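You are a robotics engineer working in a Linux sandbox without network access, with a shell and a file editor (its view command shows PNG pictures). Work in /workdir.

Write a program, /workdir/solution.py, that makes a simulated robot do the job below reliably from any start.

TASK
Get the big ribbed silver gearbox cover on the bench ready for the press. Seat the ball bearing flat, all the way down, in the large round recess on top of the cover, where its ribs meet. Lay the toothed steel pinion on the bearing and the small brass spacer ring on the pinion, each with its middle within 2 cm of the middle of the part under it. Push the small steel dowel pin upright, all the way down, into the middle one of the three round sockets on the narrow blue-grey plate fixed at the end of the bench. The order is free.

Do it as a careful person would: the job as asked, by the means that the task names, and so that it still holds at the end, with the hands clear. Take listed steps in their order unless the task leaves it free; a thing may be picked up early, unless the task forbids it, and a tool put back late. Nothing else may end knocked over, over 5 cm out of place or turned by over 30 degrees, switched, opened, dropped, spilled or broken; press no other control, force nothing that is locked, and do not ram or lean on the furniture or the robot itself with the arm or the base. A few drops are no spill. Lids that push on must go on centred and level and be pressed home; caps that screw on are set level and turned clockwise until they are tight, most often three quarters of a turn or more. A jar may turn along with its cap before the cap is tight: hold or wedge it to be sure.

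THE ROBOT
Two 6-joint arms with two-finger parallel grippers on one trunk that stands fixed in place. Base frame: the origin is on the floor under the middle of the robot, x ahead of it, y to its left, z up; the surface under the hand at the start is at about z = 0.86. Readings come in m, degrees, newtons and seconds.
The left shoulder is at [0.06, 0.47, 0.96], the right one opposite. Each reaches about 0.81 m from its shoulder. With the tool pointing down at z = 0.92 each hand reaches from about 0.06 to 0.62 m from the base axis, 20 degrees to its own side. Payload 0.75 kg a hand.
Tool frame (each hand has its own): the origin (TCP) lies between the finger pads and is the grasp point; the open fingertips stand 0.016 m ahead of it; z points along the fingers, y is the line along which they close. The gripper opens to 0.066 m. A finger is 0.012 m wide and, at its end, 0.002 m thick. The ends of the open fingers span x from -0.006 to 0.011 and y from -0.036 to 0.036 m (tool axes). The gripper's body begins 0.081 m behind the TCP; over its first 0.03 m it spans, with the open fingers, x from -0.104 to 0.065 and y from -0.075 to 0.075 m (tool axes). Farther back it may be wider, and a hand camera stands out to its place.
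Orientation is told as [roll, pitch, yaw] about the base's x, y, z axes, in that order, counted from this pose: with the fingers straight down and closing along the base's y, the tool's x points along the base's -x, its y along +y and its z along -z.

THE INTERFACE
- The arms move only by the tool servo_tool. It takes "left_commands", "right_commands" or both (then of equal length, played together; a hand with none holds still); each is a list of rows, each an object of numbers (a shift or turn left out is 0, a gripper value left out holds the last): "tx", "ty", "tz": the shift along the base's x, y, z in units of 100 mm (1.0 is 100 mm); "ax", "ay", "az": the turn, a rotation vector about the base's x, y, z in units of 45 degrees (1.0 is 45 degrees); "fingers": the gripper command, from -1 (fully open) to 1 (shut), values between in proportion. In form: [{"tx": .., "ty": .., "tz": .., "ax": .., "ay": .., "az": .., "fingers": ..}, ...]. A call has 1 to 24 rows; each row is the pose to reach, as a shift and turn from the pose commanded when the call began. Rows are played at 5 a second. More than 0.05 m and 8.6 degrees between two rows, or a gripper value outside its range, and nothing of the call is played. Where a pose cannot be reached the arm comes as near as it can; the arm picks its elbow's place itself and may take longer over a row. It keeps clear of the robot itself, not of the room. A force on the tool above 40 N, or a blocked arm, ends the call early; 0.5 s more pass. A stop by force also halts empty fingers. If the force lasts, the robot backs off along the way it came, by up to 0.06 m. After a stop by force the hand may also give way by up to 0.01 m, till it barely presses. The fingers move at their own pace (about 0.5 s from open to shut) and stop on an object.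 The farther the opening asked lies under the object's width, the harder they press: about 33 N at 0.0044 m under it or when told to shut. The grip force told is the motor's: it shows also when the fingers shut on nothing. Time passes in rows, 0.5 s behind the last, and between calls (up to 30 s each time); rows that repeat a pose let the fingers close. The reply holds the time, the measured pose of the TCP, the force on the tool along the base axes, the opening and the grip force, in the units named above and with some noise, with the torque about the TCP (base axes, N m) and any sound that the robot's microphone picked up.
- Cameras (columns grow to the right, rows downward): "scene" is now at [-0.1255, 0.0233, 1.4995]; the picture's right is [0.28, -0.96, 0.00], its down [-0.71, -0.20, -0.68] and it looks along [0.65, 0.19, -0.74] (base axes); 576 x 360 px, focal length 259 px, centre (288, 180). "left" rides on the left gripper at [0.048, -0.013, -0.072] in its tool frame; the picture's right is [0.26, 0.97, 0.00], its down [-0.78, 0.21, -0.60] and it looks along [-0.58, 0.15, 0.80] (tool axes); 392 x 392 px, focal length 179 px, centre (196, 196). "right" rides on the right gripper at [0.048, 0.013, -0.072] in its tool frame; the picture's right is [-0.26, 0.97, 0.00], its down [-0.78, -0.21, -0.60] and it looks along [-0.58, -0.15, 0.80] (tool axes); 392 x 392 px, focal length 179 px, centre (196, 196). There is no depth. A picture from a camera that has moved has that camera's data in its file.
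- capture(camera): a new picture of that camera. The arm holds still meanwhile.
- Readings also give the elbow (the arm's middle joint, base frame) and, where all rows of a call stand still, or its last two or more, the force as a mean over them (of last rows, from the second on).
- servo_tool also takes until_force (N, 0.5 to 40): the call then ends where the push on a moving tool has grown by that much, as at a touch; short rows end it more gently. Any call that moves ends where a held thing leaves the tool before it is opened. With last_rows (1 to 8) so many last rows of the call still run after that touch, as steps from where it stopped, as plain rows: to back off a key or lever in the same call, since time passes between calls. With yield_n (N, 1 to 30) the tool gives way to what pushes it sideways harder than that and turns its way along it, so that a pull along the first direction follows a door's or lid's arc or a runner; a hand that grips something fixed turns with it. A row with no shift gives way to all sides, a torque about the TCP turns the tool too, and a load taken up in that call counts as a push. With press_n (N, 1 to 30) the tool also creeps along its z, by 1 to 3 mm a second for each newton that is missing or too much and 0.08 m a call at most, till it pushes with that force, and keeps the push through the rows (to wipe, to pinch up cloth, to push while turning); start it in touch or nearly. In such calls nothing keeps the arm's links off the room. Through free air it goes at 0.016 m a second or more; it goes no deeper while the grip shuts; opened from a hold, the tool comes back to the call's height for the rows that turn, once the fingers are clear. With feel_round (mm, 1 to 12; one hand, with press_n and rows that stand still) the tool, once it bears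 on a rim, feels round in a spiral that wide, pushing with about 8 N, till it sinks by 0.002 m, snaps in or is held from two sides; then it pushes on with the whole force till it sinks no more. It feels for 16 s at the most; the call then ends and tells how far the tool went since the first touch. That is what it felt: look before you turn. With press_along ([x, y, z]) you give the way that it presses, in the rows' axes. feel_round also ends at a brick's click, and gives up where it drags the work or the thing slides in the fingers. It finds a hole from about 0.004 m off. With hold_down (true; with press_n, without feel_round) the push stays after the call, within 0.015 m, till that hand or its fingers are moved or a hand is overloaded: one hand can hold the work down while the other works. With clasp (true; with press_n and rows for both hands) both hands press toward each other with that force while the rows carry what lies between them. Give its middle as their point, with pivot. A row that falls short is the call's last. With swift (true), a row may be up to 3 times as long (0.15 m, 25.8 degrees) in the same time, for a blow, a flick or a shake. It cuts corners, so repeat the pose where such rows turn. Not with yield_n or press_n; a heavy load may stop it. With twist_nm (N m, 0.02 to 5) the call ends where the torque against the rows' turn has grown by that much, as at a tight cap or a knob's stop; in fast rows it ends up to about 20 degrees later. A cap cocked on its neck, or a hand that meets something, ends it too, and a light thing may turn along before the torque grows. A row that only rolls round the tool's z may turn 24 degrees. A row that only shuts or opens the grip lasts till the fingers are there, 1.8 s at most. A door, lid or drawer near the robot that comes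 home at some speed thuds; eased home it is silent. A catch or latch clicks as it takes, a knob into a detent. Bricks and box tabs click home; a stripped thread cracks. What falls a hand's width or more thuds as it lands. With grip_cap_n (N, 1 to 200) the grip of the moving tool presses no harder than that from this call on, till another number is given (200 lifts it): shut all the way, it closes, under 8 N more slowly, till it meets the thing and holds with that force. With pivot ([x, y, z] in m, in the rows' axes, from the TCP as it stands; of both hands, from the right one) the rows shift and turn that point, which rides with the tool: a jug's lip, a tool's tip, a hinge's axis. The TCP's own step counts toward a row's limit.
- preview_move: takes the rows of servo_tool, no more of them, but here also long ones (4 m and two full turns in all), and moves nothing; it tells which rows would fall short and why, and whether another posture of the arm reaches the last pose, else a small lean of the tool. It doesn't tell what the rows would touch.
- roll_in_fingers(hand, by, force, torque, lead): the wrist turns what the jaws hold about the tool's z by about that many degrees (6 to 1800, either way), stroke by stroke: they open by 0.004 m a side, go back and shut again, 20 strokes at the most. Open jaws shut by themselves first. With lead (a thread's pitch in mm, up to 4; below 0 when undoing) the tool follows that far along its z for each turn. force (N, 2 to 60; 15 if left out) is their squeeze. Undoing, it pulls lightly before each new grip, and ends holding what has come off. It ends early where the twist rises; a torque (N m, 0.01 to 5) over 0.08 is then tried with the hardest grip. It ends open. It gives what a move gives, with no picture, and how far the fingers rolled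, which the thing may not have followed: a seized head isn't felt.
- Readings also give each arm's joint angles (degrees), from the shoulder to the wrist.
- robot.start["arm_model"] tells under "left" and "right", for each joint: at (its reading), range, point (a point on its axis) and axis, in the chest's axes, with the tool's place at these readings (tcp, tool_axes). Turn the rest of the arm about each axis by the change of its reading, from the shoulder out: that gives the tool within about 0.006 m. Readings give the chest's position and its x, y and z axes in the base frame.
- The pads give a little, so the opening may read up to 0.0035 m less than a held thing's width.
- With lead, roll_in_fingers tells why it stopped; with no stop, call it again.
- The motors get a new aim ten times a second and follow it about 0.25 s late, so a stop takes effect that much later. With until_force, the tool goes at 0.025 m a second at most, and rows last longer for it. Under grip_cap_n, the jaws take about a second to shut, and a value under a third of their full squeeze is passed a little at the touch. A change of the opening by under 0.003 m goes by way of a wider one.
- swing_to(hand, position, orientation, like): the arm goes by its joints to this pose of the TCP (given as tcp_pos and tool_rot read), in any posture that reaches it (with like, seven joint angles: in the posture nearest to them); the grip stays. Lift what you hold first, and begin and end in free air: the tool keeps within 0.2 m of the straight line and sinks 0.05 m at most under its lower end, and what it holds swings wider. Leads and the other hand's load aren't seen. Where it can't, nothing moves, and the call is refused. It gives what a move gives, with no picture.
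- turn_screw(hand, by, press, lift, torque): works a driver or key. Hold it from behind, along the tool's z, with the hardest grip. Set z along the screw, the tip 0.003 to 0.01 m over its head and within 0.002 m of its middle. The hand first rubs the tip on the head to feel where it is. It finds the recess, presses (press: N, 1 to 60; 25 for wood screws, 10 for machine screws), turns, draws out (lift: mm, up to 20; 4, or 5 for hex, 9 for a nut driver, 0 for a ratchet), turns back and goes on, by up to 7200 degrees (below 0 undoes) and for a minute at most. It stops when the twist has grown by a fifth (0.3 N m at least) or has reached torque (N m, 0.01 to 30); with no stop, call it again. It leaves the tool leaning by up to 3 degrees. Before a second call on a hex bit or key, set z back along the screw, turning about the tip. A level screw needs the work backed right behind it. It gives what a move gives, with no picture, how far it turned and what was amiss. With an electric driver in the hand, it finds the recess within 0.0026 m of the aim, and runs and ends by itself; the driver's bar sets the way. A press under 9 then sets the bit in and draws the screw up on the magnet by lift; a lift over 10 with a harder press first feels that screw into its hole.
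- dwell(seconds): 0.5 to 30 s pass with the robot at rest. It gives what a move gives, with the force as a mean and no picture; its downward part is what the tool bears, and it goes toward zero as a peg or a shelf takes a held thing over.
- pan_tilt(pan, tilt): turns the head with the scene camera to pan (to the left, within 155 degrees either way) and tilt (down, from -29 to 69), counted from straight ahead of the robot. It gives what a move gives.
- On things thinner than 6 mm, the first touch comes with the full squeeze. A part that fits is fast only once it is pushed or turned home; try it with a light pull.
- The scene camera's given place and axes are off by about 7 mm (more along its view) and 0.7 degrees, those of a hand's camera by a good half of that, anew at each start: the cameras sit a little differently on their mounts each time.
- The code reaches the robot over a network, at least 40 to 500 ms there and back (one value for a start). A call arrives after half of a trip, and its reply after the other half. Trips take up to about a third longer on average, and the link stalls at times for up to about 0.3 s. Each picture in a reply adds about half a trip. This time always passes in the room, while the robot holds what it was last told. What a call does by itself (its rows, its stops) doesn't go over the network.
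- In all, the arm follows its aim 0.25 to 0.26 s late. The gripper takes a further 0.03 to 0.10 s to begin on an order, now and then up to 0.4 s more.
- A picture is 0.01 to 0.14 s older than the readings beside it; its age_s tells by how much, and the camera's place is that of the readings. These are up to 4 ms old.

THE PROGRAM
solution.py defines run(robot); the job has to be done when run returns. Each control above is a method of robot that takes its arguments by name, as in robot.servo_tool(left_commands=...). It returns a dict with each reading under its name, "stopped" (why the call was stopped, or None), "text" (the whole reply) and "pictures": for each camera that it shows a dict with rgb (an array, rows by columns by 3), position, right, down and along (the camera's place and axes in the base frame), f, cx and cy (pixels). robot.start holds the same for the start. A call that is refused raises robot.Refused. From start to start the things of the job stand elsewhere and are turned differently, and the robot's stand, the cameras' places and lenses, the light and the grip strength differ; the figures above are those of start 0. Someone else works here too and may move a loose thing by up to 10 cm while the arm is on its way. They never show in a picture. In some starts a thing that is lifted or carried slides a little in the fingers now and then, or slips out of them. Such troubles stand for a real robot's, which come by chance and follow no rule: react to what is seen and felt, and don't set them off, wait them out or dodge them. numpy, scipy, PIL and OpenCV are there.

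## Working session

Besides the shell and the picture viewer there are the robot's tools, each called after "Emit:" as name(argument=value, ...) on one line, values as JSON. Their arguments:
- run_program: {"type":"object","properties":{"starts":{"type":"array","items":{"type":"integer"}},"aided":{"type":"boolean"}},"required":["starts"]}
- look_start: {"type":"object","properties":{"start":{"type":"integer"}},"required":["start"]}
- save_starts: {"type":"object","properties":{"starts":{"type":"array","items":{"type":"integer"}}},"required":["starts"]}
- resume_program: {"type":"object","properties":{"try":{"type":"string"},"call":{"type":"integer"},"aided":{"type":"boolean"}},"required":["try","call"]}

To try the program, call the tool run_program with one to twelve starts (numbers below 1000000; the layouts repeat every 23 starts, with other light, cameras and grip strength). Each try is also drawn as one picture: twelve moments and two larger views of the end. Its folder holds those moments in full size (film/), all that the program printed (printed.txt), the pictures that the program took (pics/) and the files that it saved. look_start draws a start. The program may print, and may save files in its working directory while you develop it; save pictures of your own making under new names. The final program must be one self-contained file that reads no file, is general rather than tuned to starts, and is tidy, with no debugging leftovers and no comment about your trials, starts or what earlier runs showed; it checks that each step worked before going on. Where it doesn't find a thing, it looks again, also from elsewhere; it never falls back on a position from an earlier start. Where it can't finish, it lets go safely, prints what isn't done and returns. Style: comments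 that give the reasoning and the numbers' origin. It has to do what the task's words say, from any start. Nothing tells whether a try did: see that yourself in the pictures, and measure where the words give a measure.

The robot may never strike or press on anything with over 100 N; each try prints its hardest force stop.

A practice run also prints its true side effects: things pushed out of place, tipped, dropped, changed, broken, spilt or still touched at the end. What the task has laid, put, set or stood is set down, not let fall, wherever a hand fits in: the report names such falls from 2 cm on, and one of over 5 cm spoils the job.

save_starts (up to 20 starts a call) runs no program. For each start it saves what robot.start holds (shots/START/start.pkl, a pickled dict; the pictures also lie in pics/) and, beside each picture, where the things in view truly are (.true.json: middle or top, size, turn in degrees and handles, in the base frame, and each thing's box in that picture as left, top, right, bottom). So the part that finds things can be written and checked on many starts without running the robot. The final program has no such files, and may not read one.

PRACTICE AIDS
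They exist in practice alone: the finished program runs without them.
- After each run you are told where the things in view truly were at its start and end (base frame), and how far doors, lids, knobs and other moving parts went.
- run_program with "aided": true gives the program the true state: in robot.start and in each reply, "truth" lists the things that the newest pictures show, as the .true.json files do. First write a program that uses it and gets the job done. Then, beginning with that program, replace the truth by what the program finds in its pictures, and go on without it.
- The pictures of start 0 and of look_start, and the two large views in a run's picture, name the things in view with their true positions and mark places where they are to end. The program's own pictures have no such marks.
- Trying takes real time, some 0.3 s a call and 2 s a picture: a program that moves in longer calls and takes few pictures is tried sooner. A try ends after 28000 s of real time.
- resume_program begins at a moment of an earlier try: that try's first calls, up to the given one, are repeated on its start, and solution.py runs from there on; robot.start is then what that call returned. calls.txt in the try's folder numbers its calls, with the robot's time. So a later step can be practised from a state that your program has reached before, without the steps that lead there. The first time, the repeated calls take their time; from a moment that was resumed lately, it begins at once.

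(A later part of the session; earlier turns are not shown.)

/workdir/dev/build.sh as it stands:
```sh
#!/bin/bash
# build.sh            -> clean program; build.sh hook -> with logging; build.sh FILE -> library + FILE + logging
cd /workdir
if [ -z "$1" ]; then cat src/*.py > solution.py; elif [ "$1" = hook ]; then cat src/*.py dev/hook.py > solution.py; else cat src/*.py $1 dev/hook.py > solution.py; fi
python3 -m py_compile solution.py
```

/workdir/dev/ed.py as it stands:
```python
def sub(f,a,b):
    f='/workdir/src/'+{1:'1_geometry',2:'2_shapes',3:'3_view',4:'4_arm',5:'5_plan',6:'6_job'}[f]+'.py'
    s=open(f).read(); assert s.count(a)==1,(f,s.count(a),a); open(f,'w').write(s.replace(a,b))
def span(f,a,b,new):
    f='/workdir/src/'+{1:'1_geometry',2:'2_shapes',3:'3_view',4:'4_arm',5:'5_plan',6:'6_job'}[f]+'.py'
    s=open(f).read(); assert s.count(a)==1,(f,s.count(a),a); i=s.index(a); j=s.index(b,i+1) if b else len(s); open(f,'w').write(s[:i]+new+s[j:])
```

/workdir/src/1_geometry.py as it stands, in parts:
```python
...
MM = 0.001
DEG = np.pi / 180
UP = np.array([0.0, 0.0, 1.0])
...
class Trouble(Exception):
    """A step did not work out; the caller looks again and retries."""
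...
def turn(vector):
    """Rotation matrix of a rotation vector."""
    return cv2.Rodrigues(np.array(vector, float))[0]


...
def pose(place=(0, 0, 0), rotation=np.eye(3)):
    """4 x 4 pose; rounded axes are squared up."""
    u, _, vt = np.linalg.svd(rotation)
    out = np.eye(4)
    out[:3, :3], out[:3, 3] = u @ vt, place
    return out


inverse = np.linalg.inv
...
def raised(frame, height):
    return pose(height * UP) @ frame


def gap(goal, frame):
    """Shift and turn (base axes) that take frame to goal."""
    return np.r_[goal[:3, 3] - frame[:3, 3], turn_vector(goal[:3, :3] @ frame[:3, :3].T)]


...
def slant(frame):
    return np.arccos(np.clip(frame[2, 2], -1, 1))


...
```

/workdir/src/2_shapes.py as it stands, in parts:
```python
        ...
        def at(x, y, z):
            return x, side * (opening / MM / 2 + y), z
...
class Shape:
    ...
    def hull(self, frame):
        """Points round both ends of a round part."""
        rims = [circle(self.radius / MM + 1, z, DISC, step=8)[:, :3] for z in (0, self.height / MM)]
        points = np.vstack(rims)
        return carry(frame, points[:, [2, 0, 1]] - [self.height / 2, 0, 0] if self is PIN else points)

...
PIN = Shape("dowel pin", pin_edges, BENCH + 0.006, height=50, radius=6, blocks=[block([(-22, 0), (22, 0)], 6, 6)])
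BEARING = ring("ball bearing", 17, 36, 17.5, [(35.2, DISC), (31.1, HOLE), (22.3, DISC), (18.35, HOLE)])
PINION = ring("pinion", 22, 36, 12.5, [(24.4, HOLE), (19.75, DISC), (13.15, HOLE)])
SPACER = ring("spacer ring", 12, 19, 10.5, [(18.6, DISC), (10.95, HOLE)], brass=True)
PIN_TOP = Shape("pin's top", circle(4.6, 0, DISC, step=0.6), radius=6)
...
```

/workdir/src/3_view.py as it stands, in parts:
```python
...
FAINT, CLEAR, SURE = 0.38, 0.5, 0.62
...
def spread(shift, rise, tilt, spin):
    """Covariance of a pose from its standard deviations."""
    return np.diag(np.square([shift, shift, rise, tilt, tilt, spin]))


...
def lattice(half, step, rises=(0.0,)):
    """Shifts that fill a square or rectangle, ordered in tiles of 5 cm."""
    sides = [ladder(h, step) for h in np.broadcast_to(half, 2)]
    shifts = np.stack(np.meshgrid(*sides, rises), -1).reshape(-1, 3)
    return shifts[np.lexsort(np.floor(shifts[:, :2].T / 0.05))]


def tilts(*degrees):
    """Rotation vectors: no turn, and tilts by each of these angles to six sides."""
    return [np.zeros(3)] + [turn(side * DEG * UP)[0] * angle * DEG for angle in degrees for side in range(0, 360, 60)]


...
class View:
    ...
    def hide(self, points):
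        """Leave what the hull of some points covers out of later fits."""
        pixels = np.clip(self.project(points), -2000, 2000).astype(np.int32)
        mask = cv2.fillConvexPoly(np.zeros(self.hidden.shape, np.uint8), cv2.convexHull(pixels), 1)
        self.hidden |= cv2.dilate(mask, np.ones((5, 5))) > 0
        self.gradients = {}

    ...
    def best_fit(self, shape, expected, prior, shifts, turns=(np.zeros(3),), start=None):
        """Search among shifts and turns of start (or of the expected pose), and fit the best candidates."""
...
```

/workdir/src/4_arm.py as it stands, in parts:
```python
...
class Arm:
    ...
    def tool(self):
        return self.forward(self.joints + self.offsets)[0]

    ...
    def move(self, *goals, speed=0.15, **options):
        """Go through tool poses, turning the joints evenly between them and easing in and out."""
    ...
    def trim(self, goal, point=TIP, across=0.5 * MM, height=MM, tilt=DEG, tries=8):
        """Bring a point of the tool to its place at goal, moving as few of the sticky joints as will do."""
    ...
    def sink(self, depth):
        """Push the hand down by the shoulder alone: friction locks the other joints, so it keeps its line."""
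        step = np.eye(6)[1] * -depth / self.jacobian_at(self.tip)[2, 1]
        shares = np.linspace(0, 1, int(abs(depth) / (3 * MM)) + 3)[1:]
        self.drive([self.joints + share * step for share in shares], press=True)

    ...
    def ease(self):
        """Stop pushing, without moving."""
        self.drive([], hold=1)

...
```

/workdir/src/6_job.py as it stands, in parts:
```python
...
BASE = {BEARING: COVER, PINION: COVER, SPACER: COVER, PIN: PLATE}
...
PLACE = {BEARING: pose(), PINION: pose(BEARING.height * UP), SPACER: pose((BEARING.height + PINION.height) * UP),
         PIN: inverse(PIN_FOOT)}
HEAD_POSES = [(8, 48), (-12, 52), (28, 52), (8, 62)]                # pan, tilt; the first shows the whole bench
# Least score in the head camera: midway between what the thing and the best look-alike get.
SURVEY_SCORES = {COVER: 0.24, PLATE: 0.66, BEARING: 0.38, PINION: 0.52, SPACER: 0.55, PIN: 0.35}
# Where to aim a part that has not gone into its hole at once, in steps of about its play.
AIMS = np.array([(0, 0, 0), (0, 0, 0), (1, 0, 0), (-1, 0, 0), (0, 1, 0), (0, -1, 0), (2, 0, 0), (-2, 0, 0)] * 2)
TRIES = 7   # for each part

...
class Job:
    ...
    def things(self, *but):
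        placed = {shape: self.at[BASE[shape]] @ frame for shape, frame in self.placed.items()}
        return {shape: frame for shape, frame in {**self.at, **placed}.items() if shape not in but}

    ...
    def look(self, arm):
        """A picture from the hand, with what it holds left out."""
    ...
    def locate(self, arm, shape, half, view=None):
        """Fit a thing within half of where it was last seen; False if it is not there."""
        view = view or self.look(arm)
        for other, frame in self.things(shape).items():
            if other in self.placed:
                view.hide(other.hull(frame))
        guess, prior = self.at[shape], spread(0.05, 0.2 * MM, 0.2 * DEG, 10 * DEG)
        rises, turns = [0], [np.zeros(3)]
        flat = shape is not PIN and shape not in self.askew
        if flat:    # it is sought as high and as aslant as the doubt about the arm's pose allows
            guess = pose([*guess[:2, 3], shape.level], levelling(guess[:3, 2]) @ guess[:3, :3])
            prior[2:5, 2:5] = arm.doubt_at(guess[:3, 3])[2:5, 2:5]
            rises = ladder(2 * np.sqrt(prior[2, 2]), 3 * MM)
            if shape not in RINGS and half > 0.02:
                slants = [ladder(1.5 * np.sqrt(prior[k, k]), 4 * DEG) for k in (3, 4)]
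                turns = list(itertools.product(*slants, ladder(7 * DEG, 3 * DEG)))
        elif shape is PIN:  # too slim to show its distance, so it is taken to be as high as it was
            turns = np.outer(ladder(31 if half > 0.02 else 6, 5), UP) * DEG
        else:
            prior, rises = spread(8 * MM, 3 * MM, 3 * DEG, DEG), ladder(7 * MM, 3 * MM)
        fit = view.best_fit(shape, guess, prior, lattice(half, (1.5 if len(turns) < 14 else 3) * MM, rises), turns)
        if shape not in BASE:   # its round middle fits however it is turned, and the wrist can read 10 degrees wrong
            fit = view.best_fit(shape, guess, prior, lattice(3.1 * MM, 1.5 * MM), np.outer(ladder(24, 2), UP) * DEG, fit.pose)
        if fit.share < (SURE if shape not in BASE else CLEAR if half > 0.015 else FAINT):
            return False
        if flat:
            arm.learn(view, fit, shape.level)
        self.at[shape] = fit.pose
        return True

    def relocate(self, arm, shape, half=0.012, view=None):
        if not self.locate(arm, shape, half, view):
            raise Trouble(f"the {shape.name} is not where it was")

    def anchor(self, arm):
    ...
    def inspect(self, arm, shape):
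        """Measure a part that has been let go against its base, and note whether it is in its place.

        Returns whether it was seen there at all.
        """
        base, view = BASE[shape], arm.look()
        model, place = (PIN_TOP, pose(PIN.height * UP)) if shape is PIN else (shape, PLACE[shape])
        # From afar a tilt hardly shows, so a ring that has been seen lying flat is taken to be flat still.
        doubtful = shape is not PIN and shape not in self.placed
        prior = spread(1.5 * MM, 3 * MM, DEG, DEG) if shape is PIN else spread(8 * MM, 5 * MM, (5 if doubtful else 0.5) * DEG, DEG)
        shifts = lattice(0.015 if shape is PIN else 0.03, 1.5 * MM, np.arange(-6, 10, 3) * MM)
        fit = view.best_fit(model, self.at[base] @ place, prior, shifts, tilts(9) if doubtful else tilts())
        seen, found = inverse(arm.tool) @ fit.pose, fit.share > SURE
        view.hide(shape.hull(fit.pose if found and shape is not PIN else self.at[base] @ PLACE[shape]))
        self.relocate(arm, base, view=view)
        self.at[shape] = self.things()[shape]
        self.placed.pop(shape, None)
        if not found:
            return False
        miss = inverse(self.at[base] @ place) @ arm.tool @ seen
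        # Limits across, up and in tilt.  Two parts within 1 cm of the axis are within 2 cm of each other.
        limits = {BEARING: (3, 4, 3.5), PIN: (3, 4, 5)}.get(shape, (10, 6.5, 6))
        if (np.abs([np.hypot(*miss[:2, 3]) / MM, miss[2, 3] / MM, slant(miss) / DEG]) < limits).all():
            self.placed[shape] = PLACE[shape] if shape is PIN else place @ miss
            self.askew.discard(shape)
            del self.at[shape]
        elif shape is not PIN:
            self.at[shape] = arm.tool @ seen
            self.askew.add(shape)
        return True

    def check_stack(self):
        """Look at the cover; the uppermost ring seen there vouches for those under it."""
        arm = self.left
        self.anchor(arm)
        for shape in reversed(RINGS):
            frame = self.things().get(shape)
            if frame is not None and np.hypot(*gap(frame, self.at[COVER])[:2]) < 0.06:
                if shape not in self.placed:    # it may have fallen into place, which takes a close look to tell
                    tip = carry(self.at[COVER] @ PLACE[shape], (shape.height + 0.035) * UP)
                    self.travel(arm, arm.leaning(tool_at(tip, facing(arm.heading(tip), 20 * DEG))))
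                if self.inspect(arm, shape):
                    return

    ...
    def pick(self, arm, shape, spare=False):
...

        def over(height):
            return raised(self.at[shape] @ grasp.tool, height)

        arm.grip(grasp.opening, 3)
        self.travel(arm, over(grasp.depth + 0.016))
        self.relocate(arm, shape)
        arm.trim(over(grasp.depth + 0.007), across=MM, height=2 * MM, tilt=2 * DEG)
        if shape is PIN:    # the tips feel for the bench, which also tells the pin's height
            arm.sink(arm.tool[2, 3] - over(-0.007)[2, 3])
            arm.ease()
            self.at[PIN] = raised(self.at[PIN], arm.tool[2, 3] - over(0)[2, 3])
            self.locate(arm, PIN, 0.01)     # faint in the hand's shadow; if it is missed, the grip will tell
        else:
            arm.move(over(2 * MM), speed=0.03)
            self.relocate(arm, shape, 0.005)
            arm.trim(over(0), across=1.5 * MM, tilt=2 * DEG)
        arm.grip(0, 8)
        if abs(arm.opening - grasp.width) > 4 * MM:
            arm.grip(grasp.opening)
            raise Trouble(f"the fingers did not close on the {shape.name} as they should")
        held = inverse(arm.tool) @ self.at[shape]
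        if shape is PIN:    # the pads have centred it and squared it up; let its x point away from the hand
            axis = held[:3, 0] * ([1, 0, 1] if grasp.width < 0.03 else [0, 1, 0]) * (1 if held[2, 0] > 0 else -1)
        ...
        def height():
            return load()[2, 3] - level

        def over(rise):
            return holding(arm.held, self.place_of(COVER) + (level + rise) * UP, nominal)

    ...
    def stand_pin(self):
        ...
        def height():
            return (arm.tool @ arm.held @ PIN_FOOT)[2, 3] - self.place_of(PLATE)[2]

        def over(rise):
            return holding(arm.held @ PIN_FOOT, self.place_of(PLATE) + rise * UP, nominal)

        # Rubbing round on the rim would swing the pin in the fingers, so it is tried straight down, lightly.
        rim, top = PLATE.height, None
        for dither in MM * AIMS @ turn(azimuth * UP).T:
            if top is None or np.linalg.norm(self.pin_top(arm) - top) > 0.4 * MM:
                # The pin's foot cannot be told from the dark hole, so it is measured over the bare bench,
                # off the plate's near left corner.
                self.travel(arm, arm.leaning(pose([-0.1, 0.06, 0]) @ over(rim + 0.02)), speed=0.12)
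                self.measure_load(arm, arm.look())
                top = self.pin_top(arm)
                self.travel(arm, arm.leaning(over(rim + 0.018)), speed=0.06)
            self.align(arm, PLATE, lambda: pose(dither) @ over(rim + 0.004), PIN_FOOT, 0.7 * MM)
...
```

```bash
cd /workdir; cat dev/ph.py; cat dev/ed.py; cat dev/fv.py; cat dev/jl.py; cat dev/pt.py
```

```text
from pt import *
ims=[]; data=[]
for r in sorted(glob.glob('runs/03[3-9]_start*')):
    LOG=pickle.load(open(r+'/log.pkl','rb')); tr=open(r+'/trace.txt').read().split('\n')
    for l in LOG:
        if l[0]=='call':
            if l[1]=='capture': pic=list(l[3]['pictures'].values())[0]
            T={t['name']:t for t in l[3].get('truth') or []}
        if l[0]=='fit' and l[1]=='dowel pin' and abs((l[7]@l[3])[2,0])>.7:
            n=0
            for s in tr:
                if s[:4].strip().isdigit() and int(s[:4])>l[9]:
                    if 'fit dowel' in s or 'PLACED' in s or '!!' in s: break
                    if ' sink ' in s and float(s.split()[2])<20: n+=1
            v=View(pic,np.eye(4)); v.rgb=pic['rgb'].copy(); hid=np.unpackbits(l[6])[:392*392].reshape(392,392)>0
            v.rgb[hid,0]=np.minimum(v.rgb[hid,0].astype(int)+25,255)
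            c=v.project(carry(l[3],[.012,0,0])); im=draw(v,[(l[2][::2],l[3],(0,255,0))],4,(c[0],c[1],30)).copy()
            cv2.putText(im,'%s %d %.2f n%d t%s'%(r[7:].replace('_start','/'),l[9],l[4],n,T.get('dowel pin',{}).get('tilt')),(3,12),0,.45,(0,0,255),1); ims.append(im); data.append((r,l,pic,n))
cv2.imwrite('v/a.png',grid(ims,6)); pickle.dump(data,open('dev/ph.pkl','wb'))
def sub(f,a,b):
    f='/workdir/src/'+{1:'1_geometry',2:'2_shapes',3:'3_view',4:'4_arm',5:'5_plan',6:'6_job'}[f]+'.py'
    s=open(f).read(); assert s.count(a)==1,(f,s.count(a),a); open(f,'w').write(s.replace(a,b))
def span(f,a,b,new):
    f='/workdir/src/'+{1:'1_geometry',2:'2_shapes',3:'3_view',4:'4_arm',5:'5_plan',6:'6_job'}[f]+'.py'
    s=open(f).read(); assert s.count(a)==1,(f,s.count(a),a); i=s.index(a); j=s.index(b,i+1) if b else len(s); open(f,'w').write(s[:i]+new+s[j:])
# fv.py run [filter] : draw fits (by call numbers or shape prefix)
from pt import *
run=sys.argv[1]; LOG=pickle.load(open(run+'/log.pkl','rb')); sel=sys.argv[2].split(','); half=int(sys.argv[3]) if len(sys.argv)>3 else 80; sc=int(sys.argv[4]) if len(sys.argv)>4 else 2; cols=int(sys.argv[5]) if len(sys.argv)>5 else 4
ims=[]; pic=None
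for l in LOG:
    if l[0]=='call' and l[1]=='capture': pic=list(l[3]['pictures'].values())[0]
    if l[0]=='fit' and any((s.isdigit() and int(s)==l[9]) or l[1].startswith(s) or s=='%d%s'%(l[9],l[1][0]) for s in sel):
        v=View(pic,np.eye(4)); v.rgb=pic['rgb'].copy(); hid=np.unpackbits(l[6])[:392*392].reshape(392,392)>0
        v.rgb=np.clip(255*(v.rgb/255.)**.75,0,255).astype(np.uint8); v.rgb[hid,0]=np.minimum(v.rgb[hid,0].astype(int)+35,255)
        c=v.project(l[3][:3,3]); im=draw(v,[(l[2],l[3],(0,255,0))],sc,(c[0],c[1],half)).copy()
        cv2.putText(im,'%d %s %.2f/%d'%(l[9],l[1][:6],l[4],l[5]),(3,12),0,.45,(0,255,255),1); ims.append(im)
cv2.imwrite('v/a.png',grid(ims,min(cols,len(ims))))
import sys,pickle,numpy as np
sys.path.insert(0,'/workdir')
np.set_printoptions(precision=2,suppress=True,linewidth=200)
def lib():
    import glob; ns={}
    exec(compile(''.join(open(f).read() for f in sorted(glob.glob('/workdir/src/*.py'))),'lib','exec'),ns); return ns
if __name__=='__main__':
    ns=lib(); globals().update(ns)
    LOG=pickle.load(open(sys.argv[1]+'/log.pkl','rb')); side=sys.argv[2]; a,b=int(sys.argv[3]),int(sys.argv[4])
    calls=[l for l in LOG if l[0]=='call']
    class Rb: start=calls[0][3]
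    A=Arm(Rb,side); cmd=A.forward(A.joints)[0]; qc=A.joints.copy(); last=A.joints.copy()
    for i,(_,n,kw,rep) in enumerate(calls):
        if n=='servo_tool' and side+'_commands' in kw:
            r=kw[side+'_commands'][-1]; st=np.array([r.get(k,0) for k in('tx','ty','tz','ax','ay','az')])*np.repeat([.1,45*DEG],3)
            cmd=nudged(cmd,st); q=A.solve(cmd,qc); A.read(rep)
            if a<=i<=b: print(i,len(kw[side+'_commands']),'dc',(q-qc)/DEG,'dq',(A.joints-last)/DEG,'c-q',(q-A.joints)/DEG,'tcp',np.array(rep[side+'_tcp_pos'])*1e3,rep[side+'_wrist_force'])
            qc=q; last=A.joints.copy()
from jl import *
globals().update(lib())
import json,glob,time
def loadv(f,fingers=True):
    d=json.load(open(f[:-4]+'.json')); d['rgb']=cv2.imread(f)[...,::-1].copy(); v=View(d,camera_pose(d)); v.rgb=d['rgb']; return v
def draw(view,items,sc=3,crop=None):
    im=cv2.resize(view.rgb[...,::-1],None,fx=sc,fy=sc,interpolation=cv2.INTER_CUBIC)
    for edges,frame,col in items:
        for p in view.project(carry(frame,edges[:,:3])): 
            if np.abs(p).max()<3000: cv2.circle(im,(int((p[0]+.5)*sc),int((p[1]+.5)*sc)),1,col,-1)
    if crop is not None:
        c=np.clip(crop[:2],crop[2],np.array(view.hidden.shape[::-1])-crop[2]).astype(int); h=crop[2]; im=im[(c[1]-h)*sc:(c[1]+h)*sc,(c[0]-h)*sc:(c[0]+h)*sc]
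    return im
def grid(ims,cols):
    while len(ims)%cols: ims=ims+[np.zeros_like(ims[0])]
    return np.vstack([np.hstack(ims[i:i+cols]) for i in range(0,len(ims),cols)])
```

```bash
cd /workdir/dev; cat > /tmp/e.py <<'EOF'
from ed import *
span(6,"        base, view = BASE[shape], arm.look()\n        model, place","    def check_stack",'''        base, view = BASE[shape], arm.look()
        if shape is PIN:
            model, place, half, turns = PIN_TOP, pose(PIN.height * UP), 0.015, tilts()
            prior = spread(1.5 * MM, 3 * MM, DEG, DEG)
        else:   # from afar a tilt hardly shows, so a ring that has been seen lying flat is taken to be flat still
            model, place, half, turns = shape, PLACE[shape], 0.03, tilts() if shape in self.placed else tilts(9)
            prior = spread(8 * MM, 5 * MM, (0.5 if shape in self.placed else 5) * DEG, DEG)
        shifts = lattice(half, 1.5 * MM, np.arange(-6, 10, 3) * MM)
        fit = view.best_fit(model, self.at[base] @ place, prior, shifts, turns)
        seen = inverse(arm.tool) @ fit.pose
        view.hide(shape.hull(fit.pose if fit.share > SURE and shape is not PIN else self.at[base] @ PLACE[shape]))
        self.relocate(arm, base, view=view)
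        self.at[shape] = self.things()[shape]
        self.placed.pop(shape, None)
        miss = inverse(self.at[base] @ place) @ arm.tool @ seen
        share, across, low, high, tilt = IN_PLACE[shape]
        if (fit.share > share and np.hypot(*miss[:2, 3]) < across * MM and low < miss[2, 3] / MM < high
                and slant(miss) < tilt * DEG):
            self.placed[shape] = PLACE[shape] if shape in (PIN, BEARING) else place @ miss
            self.askew.discard(shape)
            del self.at[shape]
        elif fit.share > SURE and shape is not PIN:
            self.at[shape] = arm.tool @ seen
            self.askew.add(shape)
        return shape in self.placed or fit.share > SURE

''')
sub(6,"HEAD_POSES = [",'''# What passes for being in place: the fit's least share; how far off the axis, too low and too high (mm); tilt.
# Fits read up to 6 mm too deep.  A bearing wedges from 8 degrees on, its middle 5 mm too high.  Two parts
# within 1 cm of the axis are within 2 cm of each other.  The bearing's races can pass for a faint pinion.
IN_PLACE = {BEARING: (FAINT, 3.5, -6, 1.6, 7), PINION: (SURE, 10, -8, 6.5, 6), SPACER: (CLEAR, 10, -8, 6.5, 6),
            PIN: (SURE, 3, -4, 4, 5)}
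HEAD_POSES = [''')
sub(6,'''        if not self.locate(arm, shape, half, view):
            raise Trouble(f"the {shape.name} is not where it was")
''','''        view = view or self.look(arm)
        if not (self.locate(arm, shape, half, view) or shape not in BASE and self.locate(arm, shape, 0.03, view)):
            raise Trouble(f"the {shape.name} is not where it was")
''')
EOF
python3 /tmp/e.py; cd ..; grep -n '' runs/034_start12/trace.txt | sed -n 1,40p | cut -c1-200
```

```text
1:  0 mount True [-0.7  1.3  5.5  0.1  0.1 -0.3]
2:  0 mount True [-2.   0.2  4.8  0.4 -0.  -0.4]
3:  5 survey cover [562. 218.] socket [ 620. -150.] ball b [304. 160.] pinion [312. 400.] spacer [314.  64.] dowel  [442. -60.]
4:  7    fit cover 0.49/378 [567.9 222.9 908.7] 3.6 d [ 5.9  4.9 -2.3  3.3 -1.2  3.8] T[0.57, 0.22, 0.911]/None
5:  7    fit cover 0.95/763 [567.5 223.  909.4] 3.7 d [ 5.5  5.  -1.6  3.7 -0.1 -9.6] T[0.57, 0.22, 0.911]/None
6:  7 anchor left [ 0.   0.1 -0.3  3.4 -1.1  0.4] sd [1.5 1.3 2.  0.4 0.9 2. ]
7:  9    fit ball bearing 0.92/306 [308.8 157.  859.6] 0.4 d [ 1.1 12.3 -0.4  0.3 -0.2 -0. ] T[0.308, 0.162, 0.868]/0
8:  9 grasp ball bearing 0 room 64
9: 13    fit ball bearing 0.87/239 [310.1 153.8 861. ] 0.9 d [ 1.1 -2.3  1.   0.8 -0.3  0.7] T[0.308, 0.162, 0.868]/0
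10: 14    trim 1 left [-0.   0.3  0.4  0.9  0.   1.4]
11: 16    fit ball bearing 0.78/190 [309.6 154.9 860.7] 0.4 d [ 0.3  0.1  0.7  0.4 -0.1  0.1] T[0.308, 0.162, 0.868]/0
12: 18    trim 2 left [-0.7  1.  -0.4  0.3  0.1  0.4]
13: 19    grip w 20.5 tip [290.2 136.1 869.9]
14: 21    fit ball bearing 0.87/192 [308.4 152.1 894.6] 0.3 d [-0.6 -1.5  0.1  0.1 -0.4  0. ] T[0.307, 0.159, 0.902]/0
15: 24    fit ball bearing 0.75/164 [566.4 201.3 938.6] 0.1 d [ 0.1 -1.6 -0.   0.  -0.5  0. ] T[0.563, 0.212, 0.947]/0
16: 24    fit cover 0.35/76 [561.2 208.3 915.9] 0.5 d [-4.5  5.6  4.9 -0.  -0.5  0.9] T[0.57, 0.22, 0.911]/None
17: 24    fit cover 0.35/77 [561.2 208.3 915.8] 0.6 d [-4.5  5.6  4.8 -0.  -0.6  0.9] T[0.57, 0.22, 0.911]/None
18: 24 !! the cover is not where it was
19: 25    grip w 20.4 tip [555.  178.6 948.2]
20: 28    sink 20.4 -> 8.1 [-4.5, 11.3, 7.6]
21: 36 survey cover [562. 218.] socket [ 620. -149.] ball b [322. -30.] pinion [312. 400.] spacer [314.  64.] dowel  [442. -60.]
22: 38    fit cover 0.95/738 [566.1 204.2 912.1] 0.4 d [  4.1 -13.8   1.1  -0.4   0.2  -6.4] T[0.57, 0.22, 0.911]/None
23: 38    fit cover 0.95/737 [566.1 204.2 912.1] 0.4 d [  4.1 -13.8   1.1  -0.4   0.2  -6.4] T[0.57, 0.22, 0.911]/None
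24: 38 anchor left [ 0.   0.1 -0.1  2.8 -1.8  4.1] sd [1.5 0.8 1.2 0.4 0.5 1.2]
25: 40    fit spacer ring 0.00/0 [319.9  52.2 860. ] 0.0 d [0. 0. 0. 0. 0. 0.] T[0.321, 0.066, 0.866]/0
26: 40    fit ball bearing 0.90/299 [325.4 -34.9 860.3] 0.2 d [-2.6  6.9  0.3 -0.2 -0.  -0.2] T[0.327, -0.029, 0.868]/0
27: 40 grasp ball bearing 0 room 39
28: 44    fit ball bearing 0.00/7 [326.4 -36.1 860.1] 0.0 d [ 1.3 -2.   0.1 -0.  -0.   0. ] T[0.367, -0.117, 0.868]/0
29: 44 !! the ball bearing is not where it was
30: 50 survey cover [562. 218.] socket [ 620. -150.] ball b [ 362. -118.] pinion [312. 400.] spacer [314.  64.] dowel  [442. -60.]
31: 52    fit cover 0.96/753 [566.6 207.  910.7] 0.3 d [  4.6 -11.   -0.3  -0.1   0.3  -5.8] T[0.57, 0.22, 0.911]/None
32: 52    fit cover 0.96/753 [566.6 207.  910.7] 0.3 d [  4.6 -11.   -0.3  -0.1   0.3  -5.8] T[0.57, 0.22, 0.911]/None
33: 52 anchor left [ 0.   0.1 -0.1  2.7 -1.8  4.2] sd [1.6 0.7 1.2 0.3 0.5 1.2]
34: 54    fit ball bearing 0.87/289 [ 366.9 -122.1  860.9] 1.0 d [-0.9  6.8  0.9  0.3 -0.9 -0.5] T[0.367, -0.117, 0.868]/0
35: 54 grasp ball bearing 2 room 57
36: 58    fit ball bearing 0.81/228 [ 365.7 -123.3  860.4] 0.5 d [-0.4 -1.1  0.4  0.4 -0.3  0.1] T[0.367, -0.117, 0.868]/0
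37: 60    trim 2 left [ 0.  -0.4 -0.2  0.  -0.   1. ]
38: 62    fit ball bearing 0.69/163 [ 365.9 -124.   859.7] 0.9 d [ 0.3  0.  -0.3  0.9 -0.1 -1. ] T[0.367, -0.116, 0.868]/0
39: 62    trim 0 left [ 0.6 -1.  -1.   0.6 -0.1 -1.1]
40: 63    grip w 20.4 tip [ 342.5 -137.7  872.4]Traceback (most recent call last):
  File "/tmp/e.py", line 1, in <module>
    from ed import *
ModuleNotFoundError: No module named 'ed'
```

```bash
cd /workdir; grep -n 'grasp dowel' runs/034_start17/trace.txt; awk '/grasp dowel/{c++} c==1' runs/034_start17/trace.txt | head -70 | cut -c1-190
```

```text
107:105 grasp dowel pin 0 room 56
296:345 grasp dowel pin 0 room 108
312:369 grasp dowel pin 0 room 108
105 grasp dowel pin 0 room 56
109    fit dowel pin 0.53/48 [423.1 -58.4 866. ] 0.0 x[57.3  2.  -0. ] d [-6.3 -0.4 -0.  -0.   0.   1.9] T[0.445, -0.06, 0.866]/90
110    trim 1 left [-0.5  0.2 -1.8  0.7 -0.4  3.3]
111    sink 27.8 -> 23.1 [-2.7, -6.9, 7.0]
113    fit dowel pin 0.93/84 [431.  -58.6 863.8] 0.0 x[57.3  0.7 -0. ] d [ 7.9 -0.2 -0.1 -0.   0.  -1.3] T[0.445, -0.06, 0.866]/90
114    grip w 10.5 tip [410.2 -62.5 862.7]
119    fit dowel pin 0.93/50 [518.7 -83.4 934.4] 93.0 x[  3.1   0.1 -57.2] d [ 1.6  0.4 -1.4  0.8 -3.6  0. ] T[0.532, -0.089, 0.936]/3
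120    fit pin's top 0.96/26 [517.4 -83.  959.4] 2.9 d [ 0.1  0.5 -0.  -0.   0.2 -0. ] 
122    fit socket plate 0.95/204 [ 616.2 -144.7  868.2] 0.2 d [ 0.6 -1.1  0.2 -0.1 -0.1  0. ] T[0.63, -0.15, 0.868]/None
122    fit socket plate 0.95/204 [ 616.2 -144.7  868.2] 0.1 d [ 0.6 -1.1  0.2 -0.1 -0.1  0. ] T[0.63, -0.15, 0.868]/None
122      rel [-1.3  0.1 34.6] [0.6 0.3] w 10.5 F [7.2, 6.2, 0.4]
125    trim 3 left [-0.2 -0.4 -0.5 -0.1 -0.7  0.9]
126    fit socket plate 0.90/194 [ 615.7 -144.7  868.2] 0.1 d [-0.1  0.   0.2 -0.1 -0.1  0. ] T[0.63, -0.15, 0.868]/None
126    fit socket plate 0.90/194 [ 615.7 -144.7  868.2] 0.1 d [-0.1  0.   0.2 -0.1 -0.1  0. ] T[0.63, -0.15, 0.868]/None
126      rel [ 0.2  0.3 28.4] [ 0.8 -0.2] w 10.5 F [-0.2, -1.2, -2.0]
127    sink 14.4 -> 4.7 [-3.0, -0.5, 7.6]
129    fit pin's top 1.00/26 [ 618.3 -145.1  949.7] 0.6 d [ 0.   0.4 -0.  -0.1  0.1 -0. ] 
130    fit socket plate 0.93/200 [ 615.9 -144.6  868.5] 0.3 d [ 0.6  0.2  0.5 -0.1 -0.2  0.1] T[0.63, -0.15, 0.868]/None
130    fit socket plate 0.93/200 [ 615.9 -144.6  868.5] 0.3 d [ 0.7  0.2  0.5 -0.1 -0.2  0.1] T[0.63, -0.15, 0.868]/None
130      rel [ 2.2 -1.2 31.2] [0.4 0.3] w 10.5 F [3.0, 2.3, -2.0]
131    trim 1 left [ 0.3  0.3  1.2  0.8 -1.  -0.1]
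132    fit socket plate 0.91/191 [ 614.6 -145.4  867.3] 0.1 d [-0.4 -0.5 -0.7 -0.1  0.1 -0.1] T[0.63, -0.15, 0.868]/None
132    fit socket plate 0.91/191 [ 614.6 -145.4  867.3] 0.1 d [-0.4 -0.5 -0.7 -0.1  0.1 -0.1] T[0.63, -0.15, 0.868]/None
132      rel [ 0.1  0.2 27.4] [0.9 0.7] w 10.5 F [0.8, 0.4, -0.3]
133    sink 13.4 -> 4.0 [-12.8, -10.6, 4.6]
135    fit pin's top 1.00/26 [ 616.8 -143.5  948.1] 1.6 d [ 0.   0.3 -0.  -0.1  0.2 -0. ] 
136    fit socket plate 0.90/194 [ 614.7 -144.8  868.2] 0.0 d [-0.1  0.5  0.2  0.   0.  -0. ] T[0.63, -0.15, 0.868]/None
136    fit socket plate 0.90/195 [ 614.7 -144.8  868.2] 0.1 d [-0.1  0.5  0.2  0.   0.  -0. ] T[0.63, -0.15, 0.868]/None
136      rel [ 1.4 -0.1 29.9] [0.8 1.2] w 10.5 F [7.6, 5.5, 0.5]
141    trim 5 left [ 0.2  0.2  0.6  0.5 -1.2  0.2]
142    fit socket plate 0.89/191 [ 614.6 -145.   868. ] 0.0 d [-0.1 -0.3 -0.  -0.   0.  -0. ] T[0.63, -0.15, 0.868]/None
142    fit socket plate 0.88/190 [ 614.6 -145.   868. ] 0.0 d [-0.1 -0.3 -0.  -0.   0.  -0. ] T[0.63, -0.15, 0.868]/None
142      rel [ 0.9  0.3 27.5] [1.2 0.5] w 10.5 F [3.1, 1.9, 0.0]
143    sink 13.5 -> 4.3 [-2.7, -2.0, 8.1]
145    fit pin's top 1.00/26 [ 618.6 -141.2  949.1] 1.1 d [ 0.   0.3 -0.  -0.1  0.1 -0. ] 
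146    fit socket plate 0.92/205 [ 615.1 -144.8  868.2] 0.0 d [0.4 0.1 0.2 0.  0.  0. ] T[0.63, -0.15, 0.868]/None
146    fit socket plate 0.91/204 [ 615.1 -144.8  868.2] 0.0 d [0.4 0.1 0.2 0.  0.  0. ] T[0.63, -0.15, 0.868]/None
146      rel [ 2.9  2.8 30.9] [0.6 0.7] w 10.5 F [12.8, 10.6, 2.4]
154    trim 8 left [ 0.6  0.2  0.2 -0.5 -2.4  1.8]
155    fit socket plate 0.91/194 [ 615.  -144.9  867.7] 0.1 d [-0.1 -0.1 -0.3 -0.1  0.1 -0. ] T[0.63, -0.15, 0.868]/None
155    fit socket plate 0.91/195 [ 615.  -144.9  867.7] 0.1 d [-0.1 -0.1 -0.3 -0.1  0.1 -0. ] T[0.63, -0.15, 0.868]/None
155      rel [-1.5 -0.4 28.1] [ 2.3 -0.6] w 10.5 F [0.6, 0.5, -2.4]
156    sink 14.1 -> 4.7 [-9.1, -5.6, 7.1]
158    fit pin's top 1.00/26 [ 617.2 -145.9  946. ] 2.3 d [ 0.   0.3 -0.  -0.1  0.1  0. ] 
159    fit socket plate 0.88/189 [ 615.3 -144.7  868.2] 0.0 d [ 0.2 -0.   0.2 -0.  -0.   0.1] T[0.63, -0.15, 0.868]/None
159    fit socket plate 0.89/190 [ 615.3 -144.7  868.2] 0.0 d [ 0.2 -0.   0.2 -0.  -0.   0.1] T[0.63, -0.15, 0.868]/None
159      rel [-0.  -1.3 27.9] [ 2.2 -0.2] w 10.5 F [13.9, 9.8, 1.7]
167    trim 8 left [-0.6  0.8 -2.   0.1 -1.7  0.9]
168    fit socket plate 0.92/198 [ 615.1 -144.7  868.1] 0.1 d [-0.2  0.1  0.1 -0.1  0.  -0. ] T[0.63, -0.15, 0.868]/None
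168    fit socket plate 0.91/197 [ 615.1 -144.7  868.1] 0.1 d [-0.2  0.   0.1 -0.1  0.   0. ] T[0.63, -0.15, 0.868]/None
168      rel [ 0.5  0.1 29.9] [1.7 0.1] w 10.5 F [3.0, 1.9, -1.3]
176    trim 8 left [-0.9  0.7 -0.7  0.2 -1.8  0.8]
177    fit socket plate 0.92/199 [ 615.1 -144.6  868. ] 0.0 d [-0.  -0.1 -0.   0.  -0.  -0. ] T[0.63, -0.15, 0.868]/None
177    fit socket plate 0.92/199 [ 615.1 -144.6  868. ] 0.0 d [-0.  -0.1 -0.   0.  -0.  -0. ] T[0.63, -0.15, 0.868]/None
177      rel [ 0.7  0.4 28.9] [1.8 0.2] w 10.5 F [1.8, 2.7, -0.6]
185    trim 8 left [ 0.4 -0.8 -0.7  1.2 -1.7 -1. ]
186    fit socket plate 0.89/189 [ 615.1 -144.9  867.9] 0.1 d [ 0.1 -0.2 -0.1  0.   0.1 -0. ] T[0.63, -0.15, 0.868]/None
186    fit socket plate 0.89/189 [ 615.1 -144.9  867.9] 0.1 d [ 0.1 -0.2 -0.1  0.   0.1 -0. ] T[0.63, -0.15, 0.868]/None
186      rel [-0.7  1.9 28.7] [1.7 1.2] w 10.5 F [5.1, 4.1, 1.9]
188    trim 2 left [ 0.  -0.1 -1.2  0.6 -1.8  0. ]
189    fit socket plate 0.89/189 [ 615.1 -144.8  868.2] 0.0 d [-0.2  0.1  0.2 -0.  -0.  -0. ] T[0.63, -0.15, 0.868]/None
189    fit socket plate 0.88/188 [ 615.1 -144.8  868.2] 0.0 d [-0.2  0.1  0.2 -0.  -0.  -0. ] T[0.63, -0.15, 0.868]/None
189      rel [-0.1  1.  29. ] [1.8 0.6] w 10.5 F [5.7, 4.1, 1.0]
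190    sink 15.0 -> 6.0 [-11.2, -8.3, 5.3]
192    fit pin's top 1.00/26 [ 617.8 -140.1  946.5] 1.9 d [ 0.   0.3 -0.  -0.1  0.1  0. ] 
193    fit socket plate 0.90/194 [ 615.2 -144.7  868. ] 0.0 d [ 0.2  0.1  0.  -0.  -0.   0.1] T[0.63, -0.15, 0.868]/None
193    fit socket plate 0.90/194 [ 615.2 -144.7  868. ] 0.0 d [ 0.2  0.1 -0.  -0.  -0.   0.1] T[0.63, -0.15, 0.868]/None
193      rel [ 1.2  3.6 28.5] [1.6 0.7] w 10.5 F [3.0, 3.2, -0.9]
197    trim 4 left [-0.1  0.1  1.   0.2 -2.3  1.3]
198    fit socket plate 0.89/192 [ 615.  -144.7  868. ] 0.0 d [-0.1 -0.   0.  -0.  -0.  -0. ] T[0.63, -0.15, 0.868]/None
```

```bash
cd /workdir/dev; cp /tmp/e.py e.py; python3 e.py; cd ..; python3 dev/fv.py runs/034_start17 105d,109d,113d,119d,349d,353d,373d,377d 50 4 4; grep -n 'fit dowel' runs/034_start17/trace.txt | cut -c1-170
```

```text
106:105    fit dowel pin 0.70/63 [429.4 -58.  866. ] 0.0 x[57.3  0.1 -0. ] d [ 3.8 -6.5 -0.  -0.   0.   0.1] T[0.445, -0.06, 0.866]/90
108:109    fit dowel pin 0.53/48 [423.1 -58.4 866. ] 0.0 x[57.3  2.  -0. ] d [-6.3 -0.4 -0.  -0.   0.   1.9] T[0.445, -0.06, 0.866]/90
111:113    fit dowel pin 0.93/84 [431.  -58.6 863.8] 0.0 x[57.3  0.7 -0. ] d [ 7.9 -0.2 -0.1 -0.   0.  -1.3] T[0.445, -0.06, 0.866]/90
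113:119    fit dowel pin 0.93/50 [518.7 -83.4 934.4] 93.0 x[  3.1   0.1 -57.2] d [ 1.6  0.4 -1.4  0.8 -3.6  0. ] T[0.532, -0.089, 0.936]/3
295:345    fit dowel pin 0.76/68 [319.4  -6.1 866. ] 0.0 x[53.6 20.1 -0. ] d [ 4.  -6.6 -0.  -0.   0.   0.6] T[0.336, -0.005, 0.866]/90
297:349    fit dowel pin 0.52/47 [312.5  -8.9 865.9] 0.0 x[53.8 19.6 -0. ] d [-6.9 -2.8 -0.  -0.   0.  -0.5] T[0.336, -0.005, 0.866]/90
300:353    fit dowel pin 0.96/86 [320.7  -6.8 862.7] 0.1 x[53.3 20.9 -0.1] d [ 8.2  2.1 -0.1 -0.   0.1  1.4] T[0.336, -0.005, 0.866]/90
311:369    fit dowel pin 0.76/68 [321.6 -18.7 866. ] 0.0 x[55.4 14.7 -0. ] d [ 5.4 -6.6 -0.  -0.   0.   4.9] T[0.338, -0.016, 0.866]/90
313:373    fit dowel pin 0.54/49 [313.9 -19.9 866. ] 0.0 x[55.4 14.8 -0. ] d [-7.7 -1.2 -0.  -0.   0.   0.1] T[0.338, -0.016, 0.866]/90
316:377    fit dowel pin 0.96/86 [322.8 -19.  862.6] 0.1 x[55.3 14.9 -0.1] d [ 8.9  0.9 -0.1 -0.   0.1  0.1] T[0.338, -0.016, 0.866]/90
318:383    fit dowel pin 1.00/56 [516.5 -84.6 929.9] 98.2 x[  8.2   1.  -56.7] d [  4.7   1.2  -0.2   2.8 -10.9   0.2] T[0.532, -0.088, 0.931]/8
```

View /workdir/v/a.png

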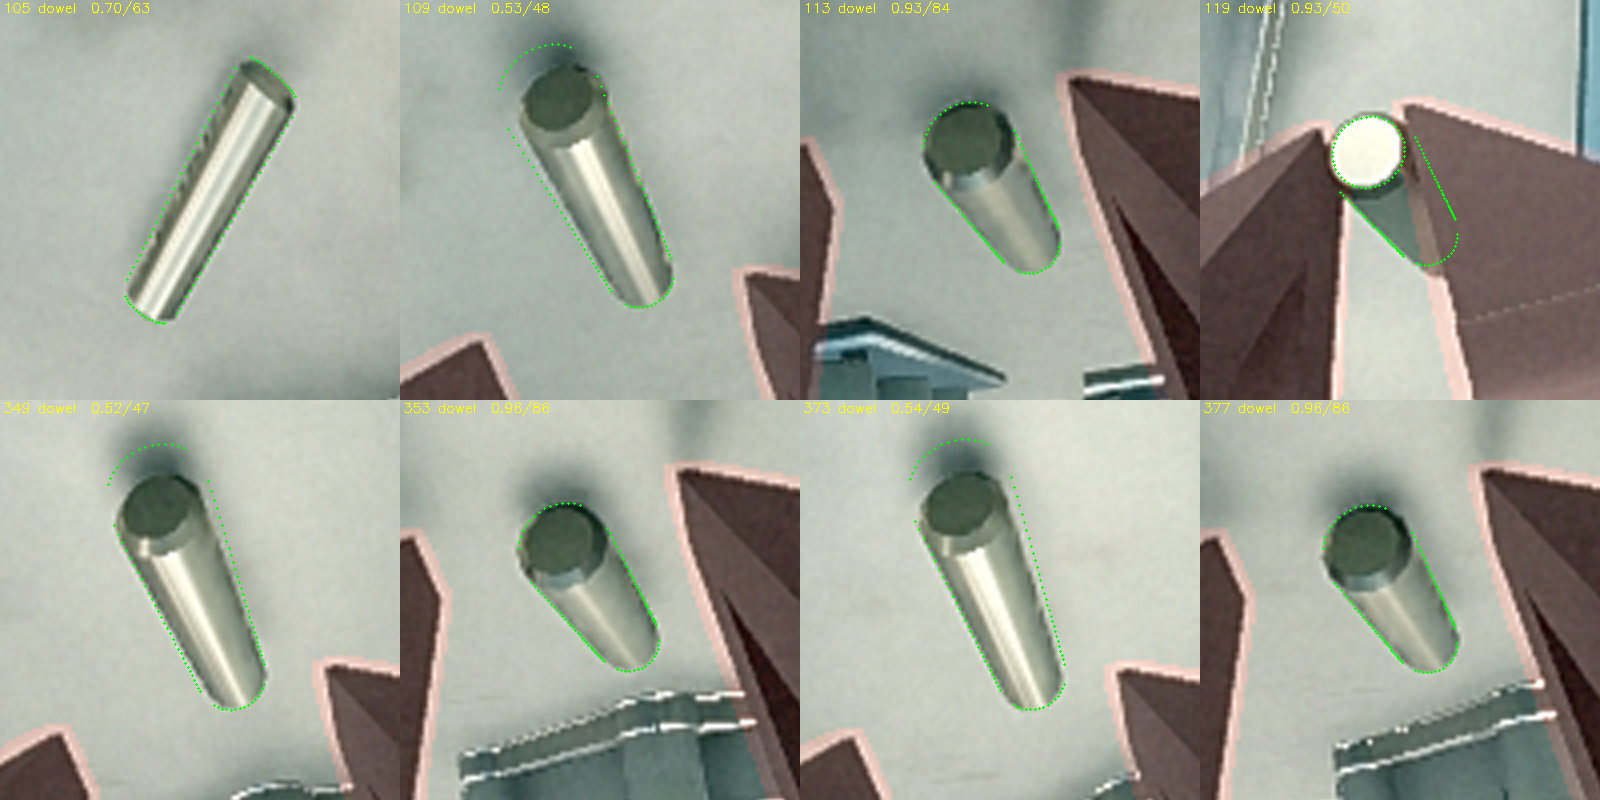

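```bash
cd /workdir; for r in runs/03[134]_start*; do awk -v r=$r '/grasp dowel/{n=0;on=1} on&&/fit dowel/{n++; if(n==1) a=$5; if(n==2){print r,a,$0; on=0}}' $r/trace.txt | sed 's/fit dowel pin//; s/x\[[^]]*\]//; s/T\[.*//' | cut -c6-140; done
```

```text
031_start3 0.78/70  55     0.74/67 [446.1 -16.4 864.7] 0.0  d [ 0.7  0.1 -0.  -0.  -0.  -0.2] 
031_start3 0.93/84  86     0.93/84 [418.  -43.  865.7] 0.0  d [0.5 0.4 0.1 0.  0.  0.1] 
031_start3 0.88/79 115     0.76/68 [347.9  -6.6 866.9] 1.2  d [-0.1  0.1 -0.   0.  -0.   0. ] 
031_start3 0.77/69 143     0.70/63 [345.8  -4.1 866.6] 1.5  d [-0.5  0.  -0.   0.  -0.  -0.2] 
031_start7 0.84/76  53     0.78/70 [ 388.4 -107.5  867.2] 0.0  d [-0.4  0.3 -0.  -0.  -0.  -0.2] 
031_start7 0.92/83  84     0.86/77 [ 354.8 -133.4  865.7] 0.1  d [ 0.3  0.2 -0.   0.   0.   0.3] 
031_start7 0.00/0 120     0.90/81 [321.1 -66.7 866. ] 0.0  d [-2.5 -3.4 -0.  -0.  -0.   7. ] 
031_start7 0.79/71 128     0.36/25 [330.9 -58.  866.3] 0.0  d [ 8.5  8.3  0.   0.   0.  -3.1] 
033_start10 0.00/0 130     0.81/73 [523.4 -83.8 866. ] 0.0  d [ 3.6  1.5 -0.  -0.  -0.  -2.3] 
033_start10 0.87/78 142     0.87/78 [525.5 -82.9 865.5] 0.1  d [ 0.9 -0.3  0.  -0.  -0.  -0.1] 
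033_start10 0.81/73 166     0.83/75 [527.1 -66.6 865.7] 0.0  d [ 0.8 -0.1  0.1 -0.  -0.  -0. ] 
033_start11 0.79/71 125     0.90/81 [451.2 -63.1 867. ] 0.0  d [-2.3  0.5 -0.1  0.   0.  -0.2] 
033_start12 0.64/58  81     0.90/81 [432.6 -52.7 865.2] 0.1  d [ 0.3 -0.2 -0.1 -0.   0.1  0.5] 
033_start14 0.77/69 128     0.73/66 [444.  -71.9 867.2] 0.0  d [ 2.2  0.5 -0.1  0.   0.  -1. ] 
033_start15 0.73/66 131     0.74/67 [434.5 -67.2 870.3] 0.0  d [-8.9  1.4 -0.1  0.   0.  -1.4] 
033_start2 0.86/77 116     0.99/89 [456.4 -77.4 865.9] 0.0  d [ 0.6 -0.2 -0.  -0.  -0.   0.4] 
033_start8 0.82/74 112     0.84/76 [441.6 -61.2 868.7] 0.0  d [-7.9  1.6 -0.1  0.   0.  -0.8] 
033_start9 0.87/78 120     0.97/87 [435.5 -55.5 867.5] 0.1  d [-2.9  0.7 -0.1  0.  -0.1 -0.4] 
034_start12 0.67/60 159     0.99/89 [434.3 -52.2 865.1] 0.0  d [ 1.2 -0.3 -0.1  0.  -0.   1.1] 
034_start13 0.78/70 135     0.96/86 [ 389.  -104.   867.3] 0.1  d [-2.1  0.5 -0.  -0.  -0.   0.3] 
034_start16 0.54/49 115     0.69/62 [434.3 -59.1 866.3] 0.0  d [-6.   1.  -0.  -0.   0.   0.6] 
034_start17 0.53/48 113     0.93/84 [431.  -58.6 863.8] 0.0  d [ 7.9 -0.2 -0.1 -0.   0.  -1.3] 
034_start17 0.52/47 353     0.96/86 [320.7  -6.8 862.7] 0.1  d [ 8.2  2.1 -0.1 -0.   0.1  1.4] 
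034_start17 0.54/49 377     0.96/86 [322.8 -19.  862.6] 0.1  d [ 8.9  0.9 -0.1 -0.   0.1  0.1] 
034_start18 0.69/62 202     0.80/72 [437.4 -58.4 866.5] 0.0  d [ 3.7  0.8 -0.1 -0.   0.  -1.3] 
034_start18 0.82/74 236     0.92/83 [423.  -56.8 867.8] 0.0  d [-0.5 -3.  -0.1 -0.   0.  -0.1] 
034_start19 0.86/77 116     0.83/75 [402.6 -68.9 869.6] 0.0  d [-4.4  0.9 -0.1  0.   0.  -0.7] 
034_start20 0.00/0 133     0.84/76 [ 365.5 -136.8  866. ] 0.0  d [-1.   1.9 -0.  -0.   0.   0.3] 
034_start20 0.84/76 141     0.96/86 [ 366.1 -135.   868.3] 0.0  d [-3.5  1.  -0.1  0.  -0.  -0.2] 
034_start21 0.91/82 127     0.98/88 [440.9 -60.7 866. ] 0.1  d [-0.5  0.   0.  -0.  -0.1  0.3] 
034_start21 0.84/76 151     0.91/82 [437.7 -65.4 865.5] 0.1  d [ 0.7  0.3  0.1 -0.  -0.  -0.3] 
034_start3 0.84/76 113     0.92/83 [446.4 -16.3 865.5] 0.0  d [ 1.1 -0.2 -0.  -0.  -0.   0.3] 
034_start7 0.94/85 132     0.93/84 [ 389.3 -107.   867.1] 0.1  d [-1.   0.1  0.  -0.  -0.1 -0. ] 
034_start7 0.84/76 158     0.87/78 [ 403.6 -181.2  866. ] 0.1  d [-0.  -0.3 -0.   0.  -0.   0.3] 
```

```bash
cd /workdir/dev; cat > e.py <<'EOF'
from ed import *
span(6,"        if shape is PIN:    # the tips feel for the bench","        else:\n            arm.move(over(2 * MM)",'''        if shape is PIN:
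            # The tips feel for the bench.  That tells the pin's height, and only then does the slanting
            # view tell how far along it they are: 2 mm for each mm of height.
            for again in (False, True):
                if again:
                    arm.move(over(0.005), speed=0.03)
                    arm.trim(over(0.005), across=MM, height=2 * MM, tilt=2 * DEG)
                arm.sink(arm.tool[2, 3] - over(-0.007)[2, 3])
                arm.ease()
                self.at[PIN] = raised(self.at[PIN], arm.tool[2, 3] - over(0)[2, 3])
                self.locate(arm, PIN, 0.012)    # faint in the hand's shadow; if it is missed, the grip will tell
                if np.hypot(*gap(over(0), arm.tool)[:2]) < 3.5 * MM:
                    break
''')
span(6,"# Where to aim a part that has not","TRIES = 7",'''# Where to aim the pin (mm along and across the hand), in steps of a little more than its play.  Its foot is
# seen from above, so it is known least well along the hand.
AIMS = np.array([(0, 0), (0, 0), (1.3, 0), (-1.3, 0), (0, 1.3), (0, -1.3), (0, 0), (2.6, 0), (-2.6, 0), (4, 0), (-4, 0)])
''')
sub(6,"MM * AIMS @ turn(azimuth * UP).T:","MM * AIMS @ turn(azimuth * UP).T[:2]:")
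EOF
python3 e.py; cd ..; dev/build.sh hook
```

```text
(no output)
```

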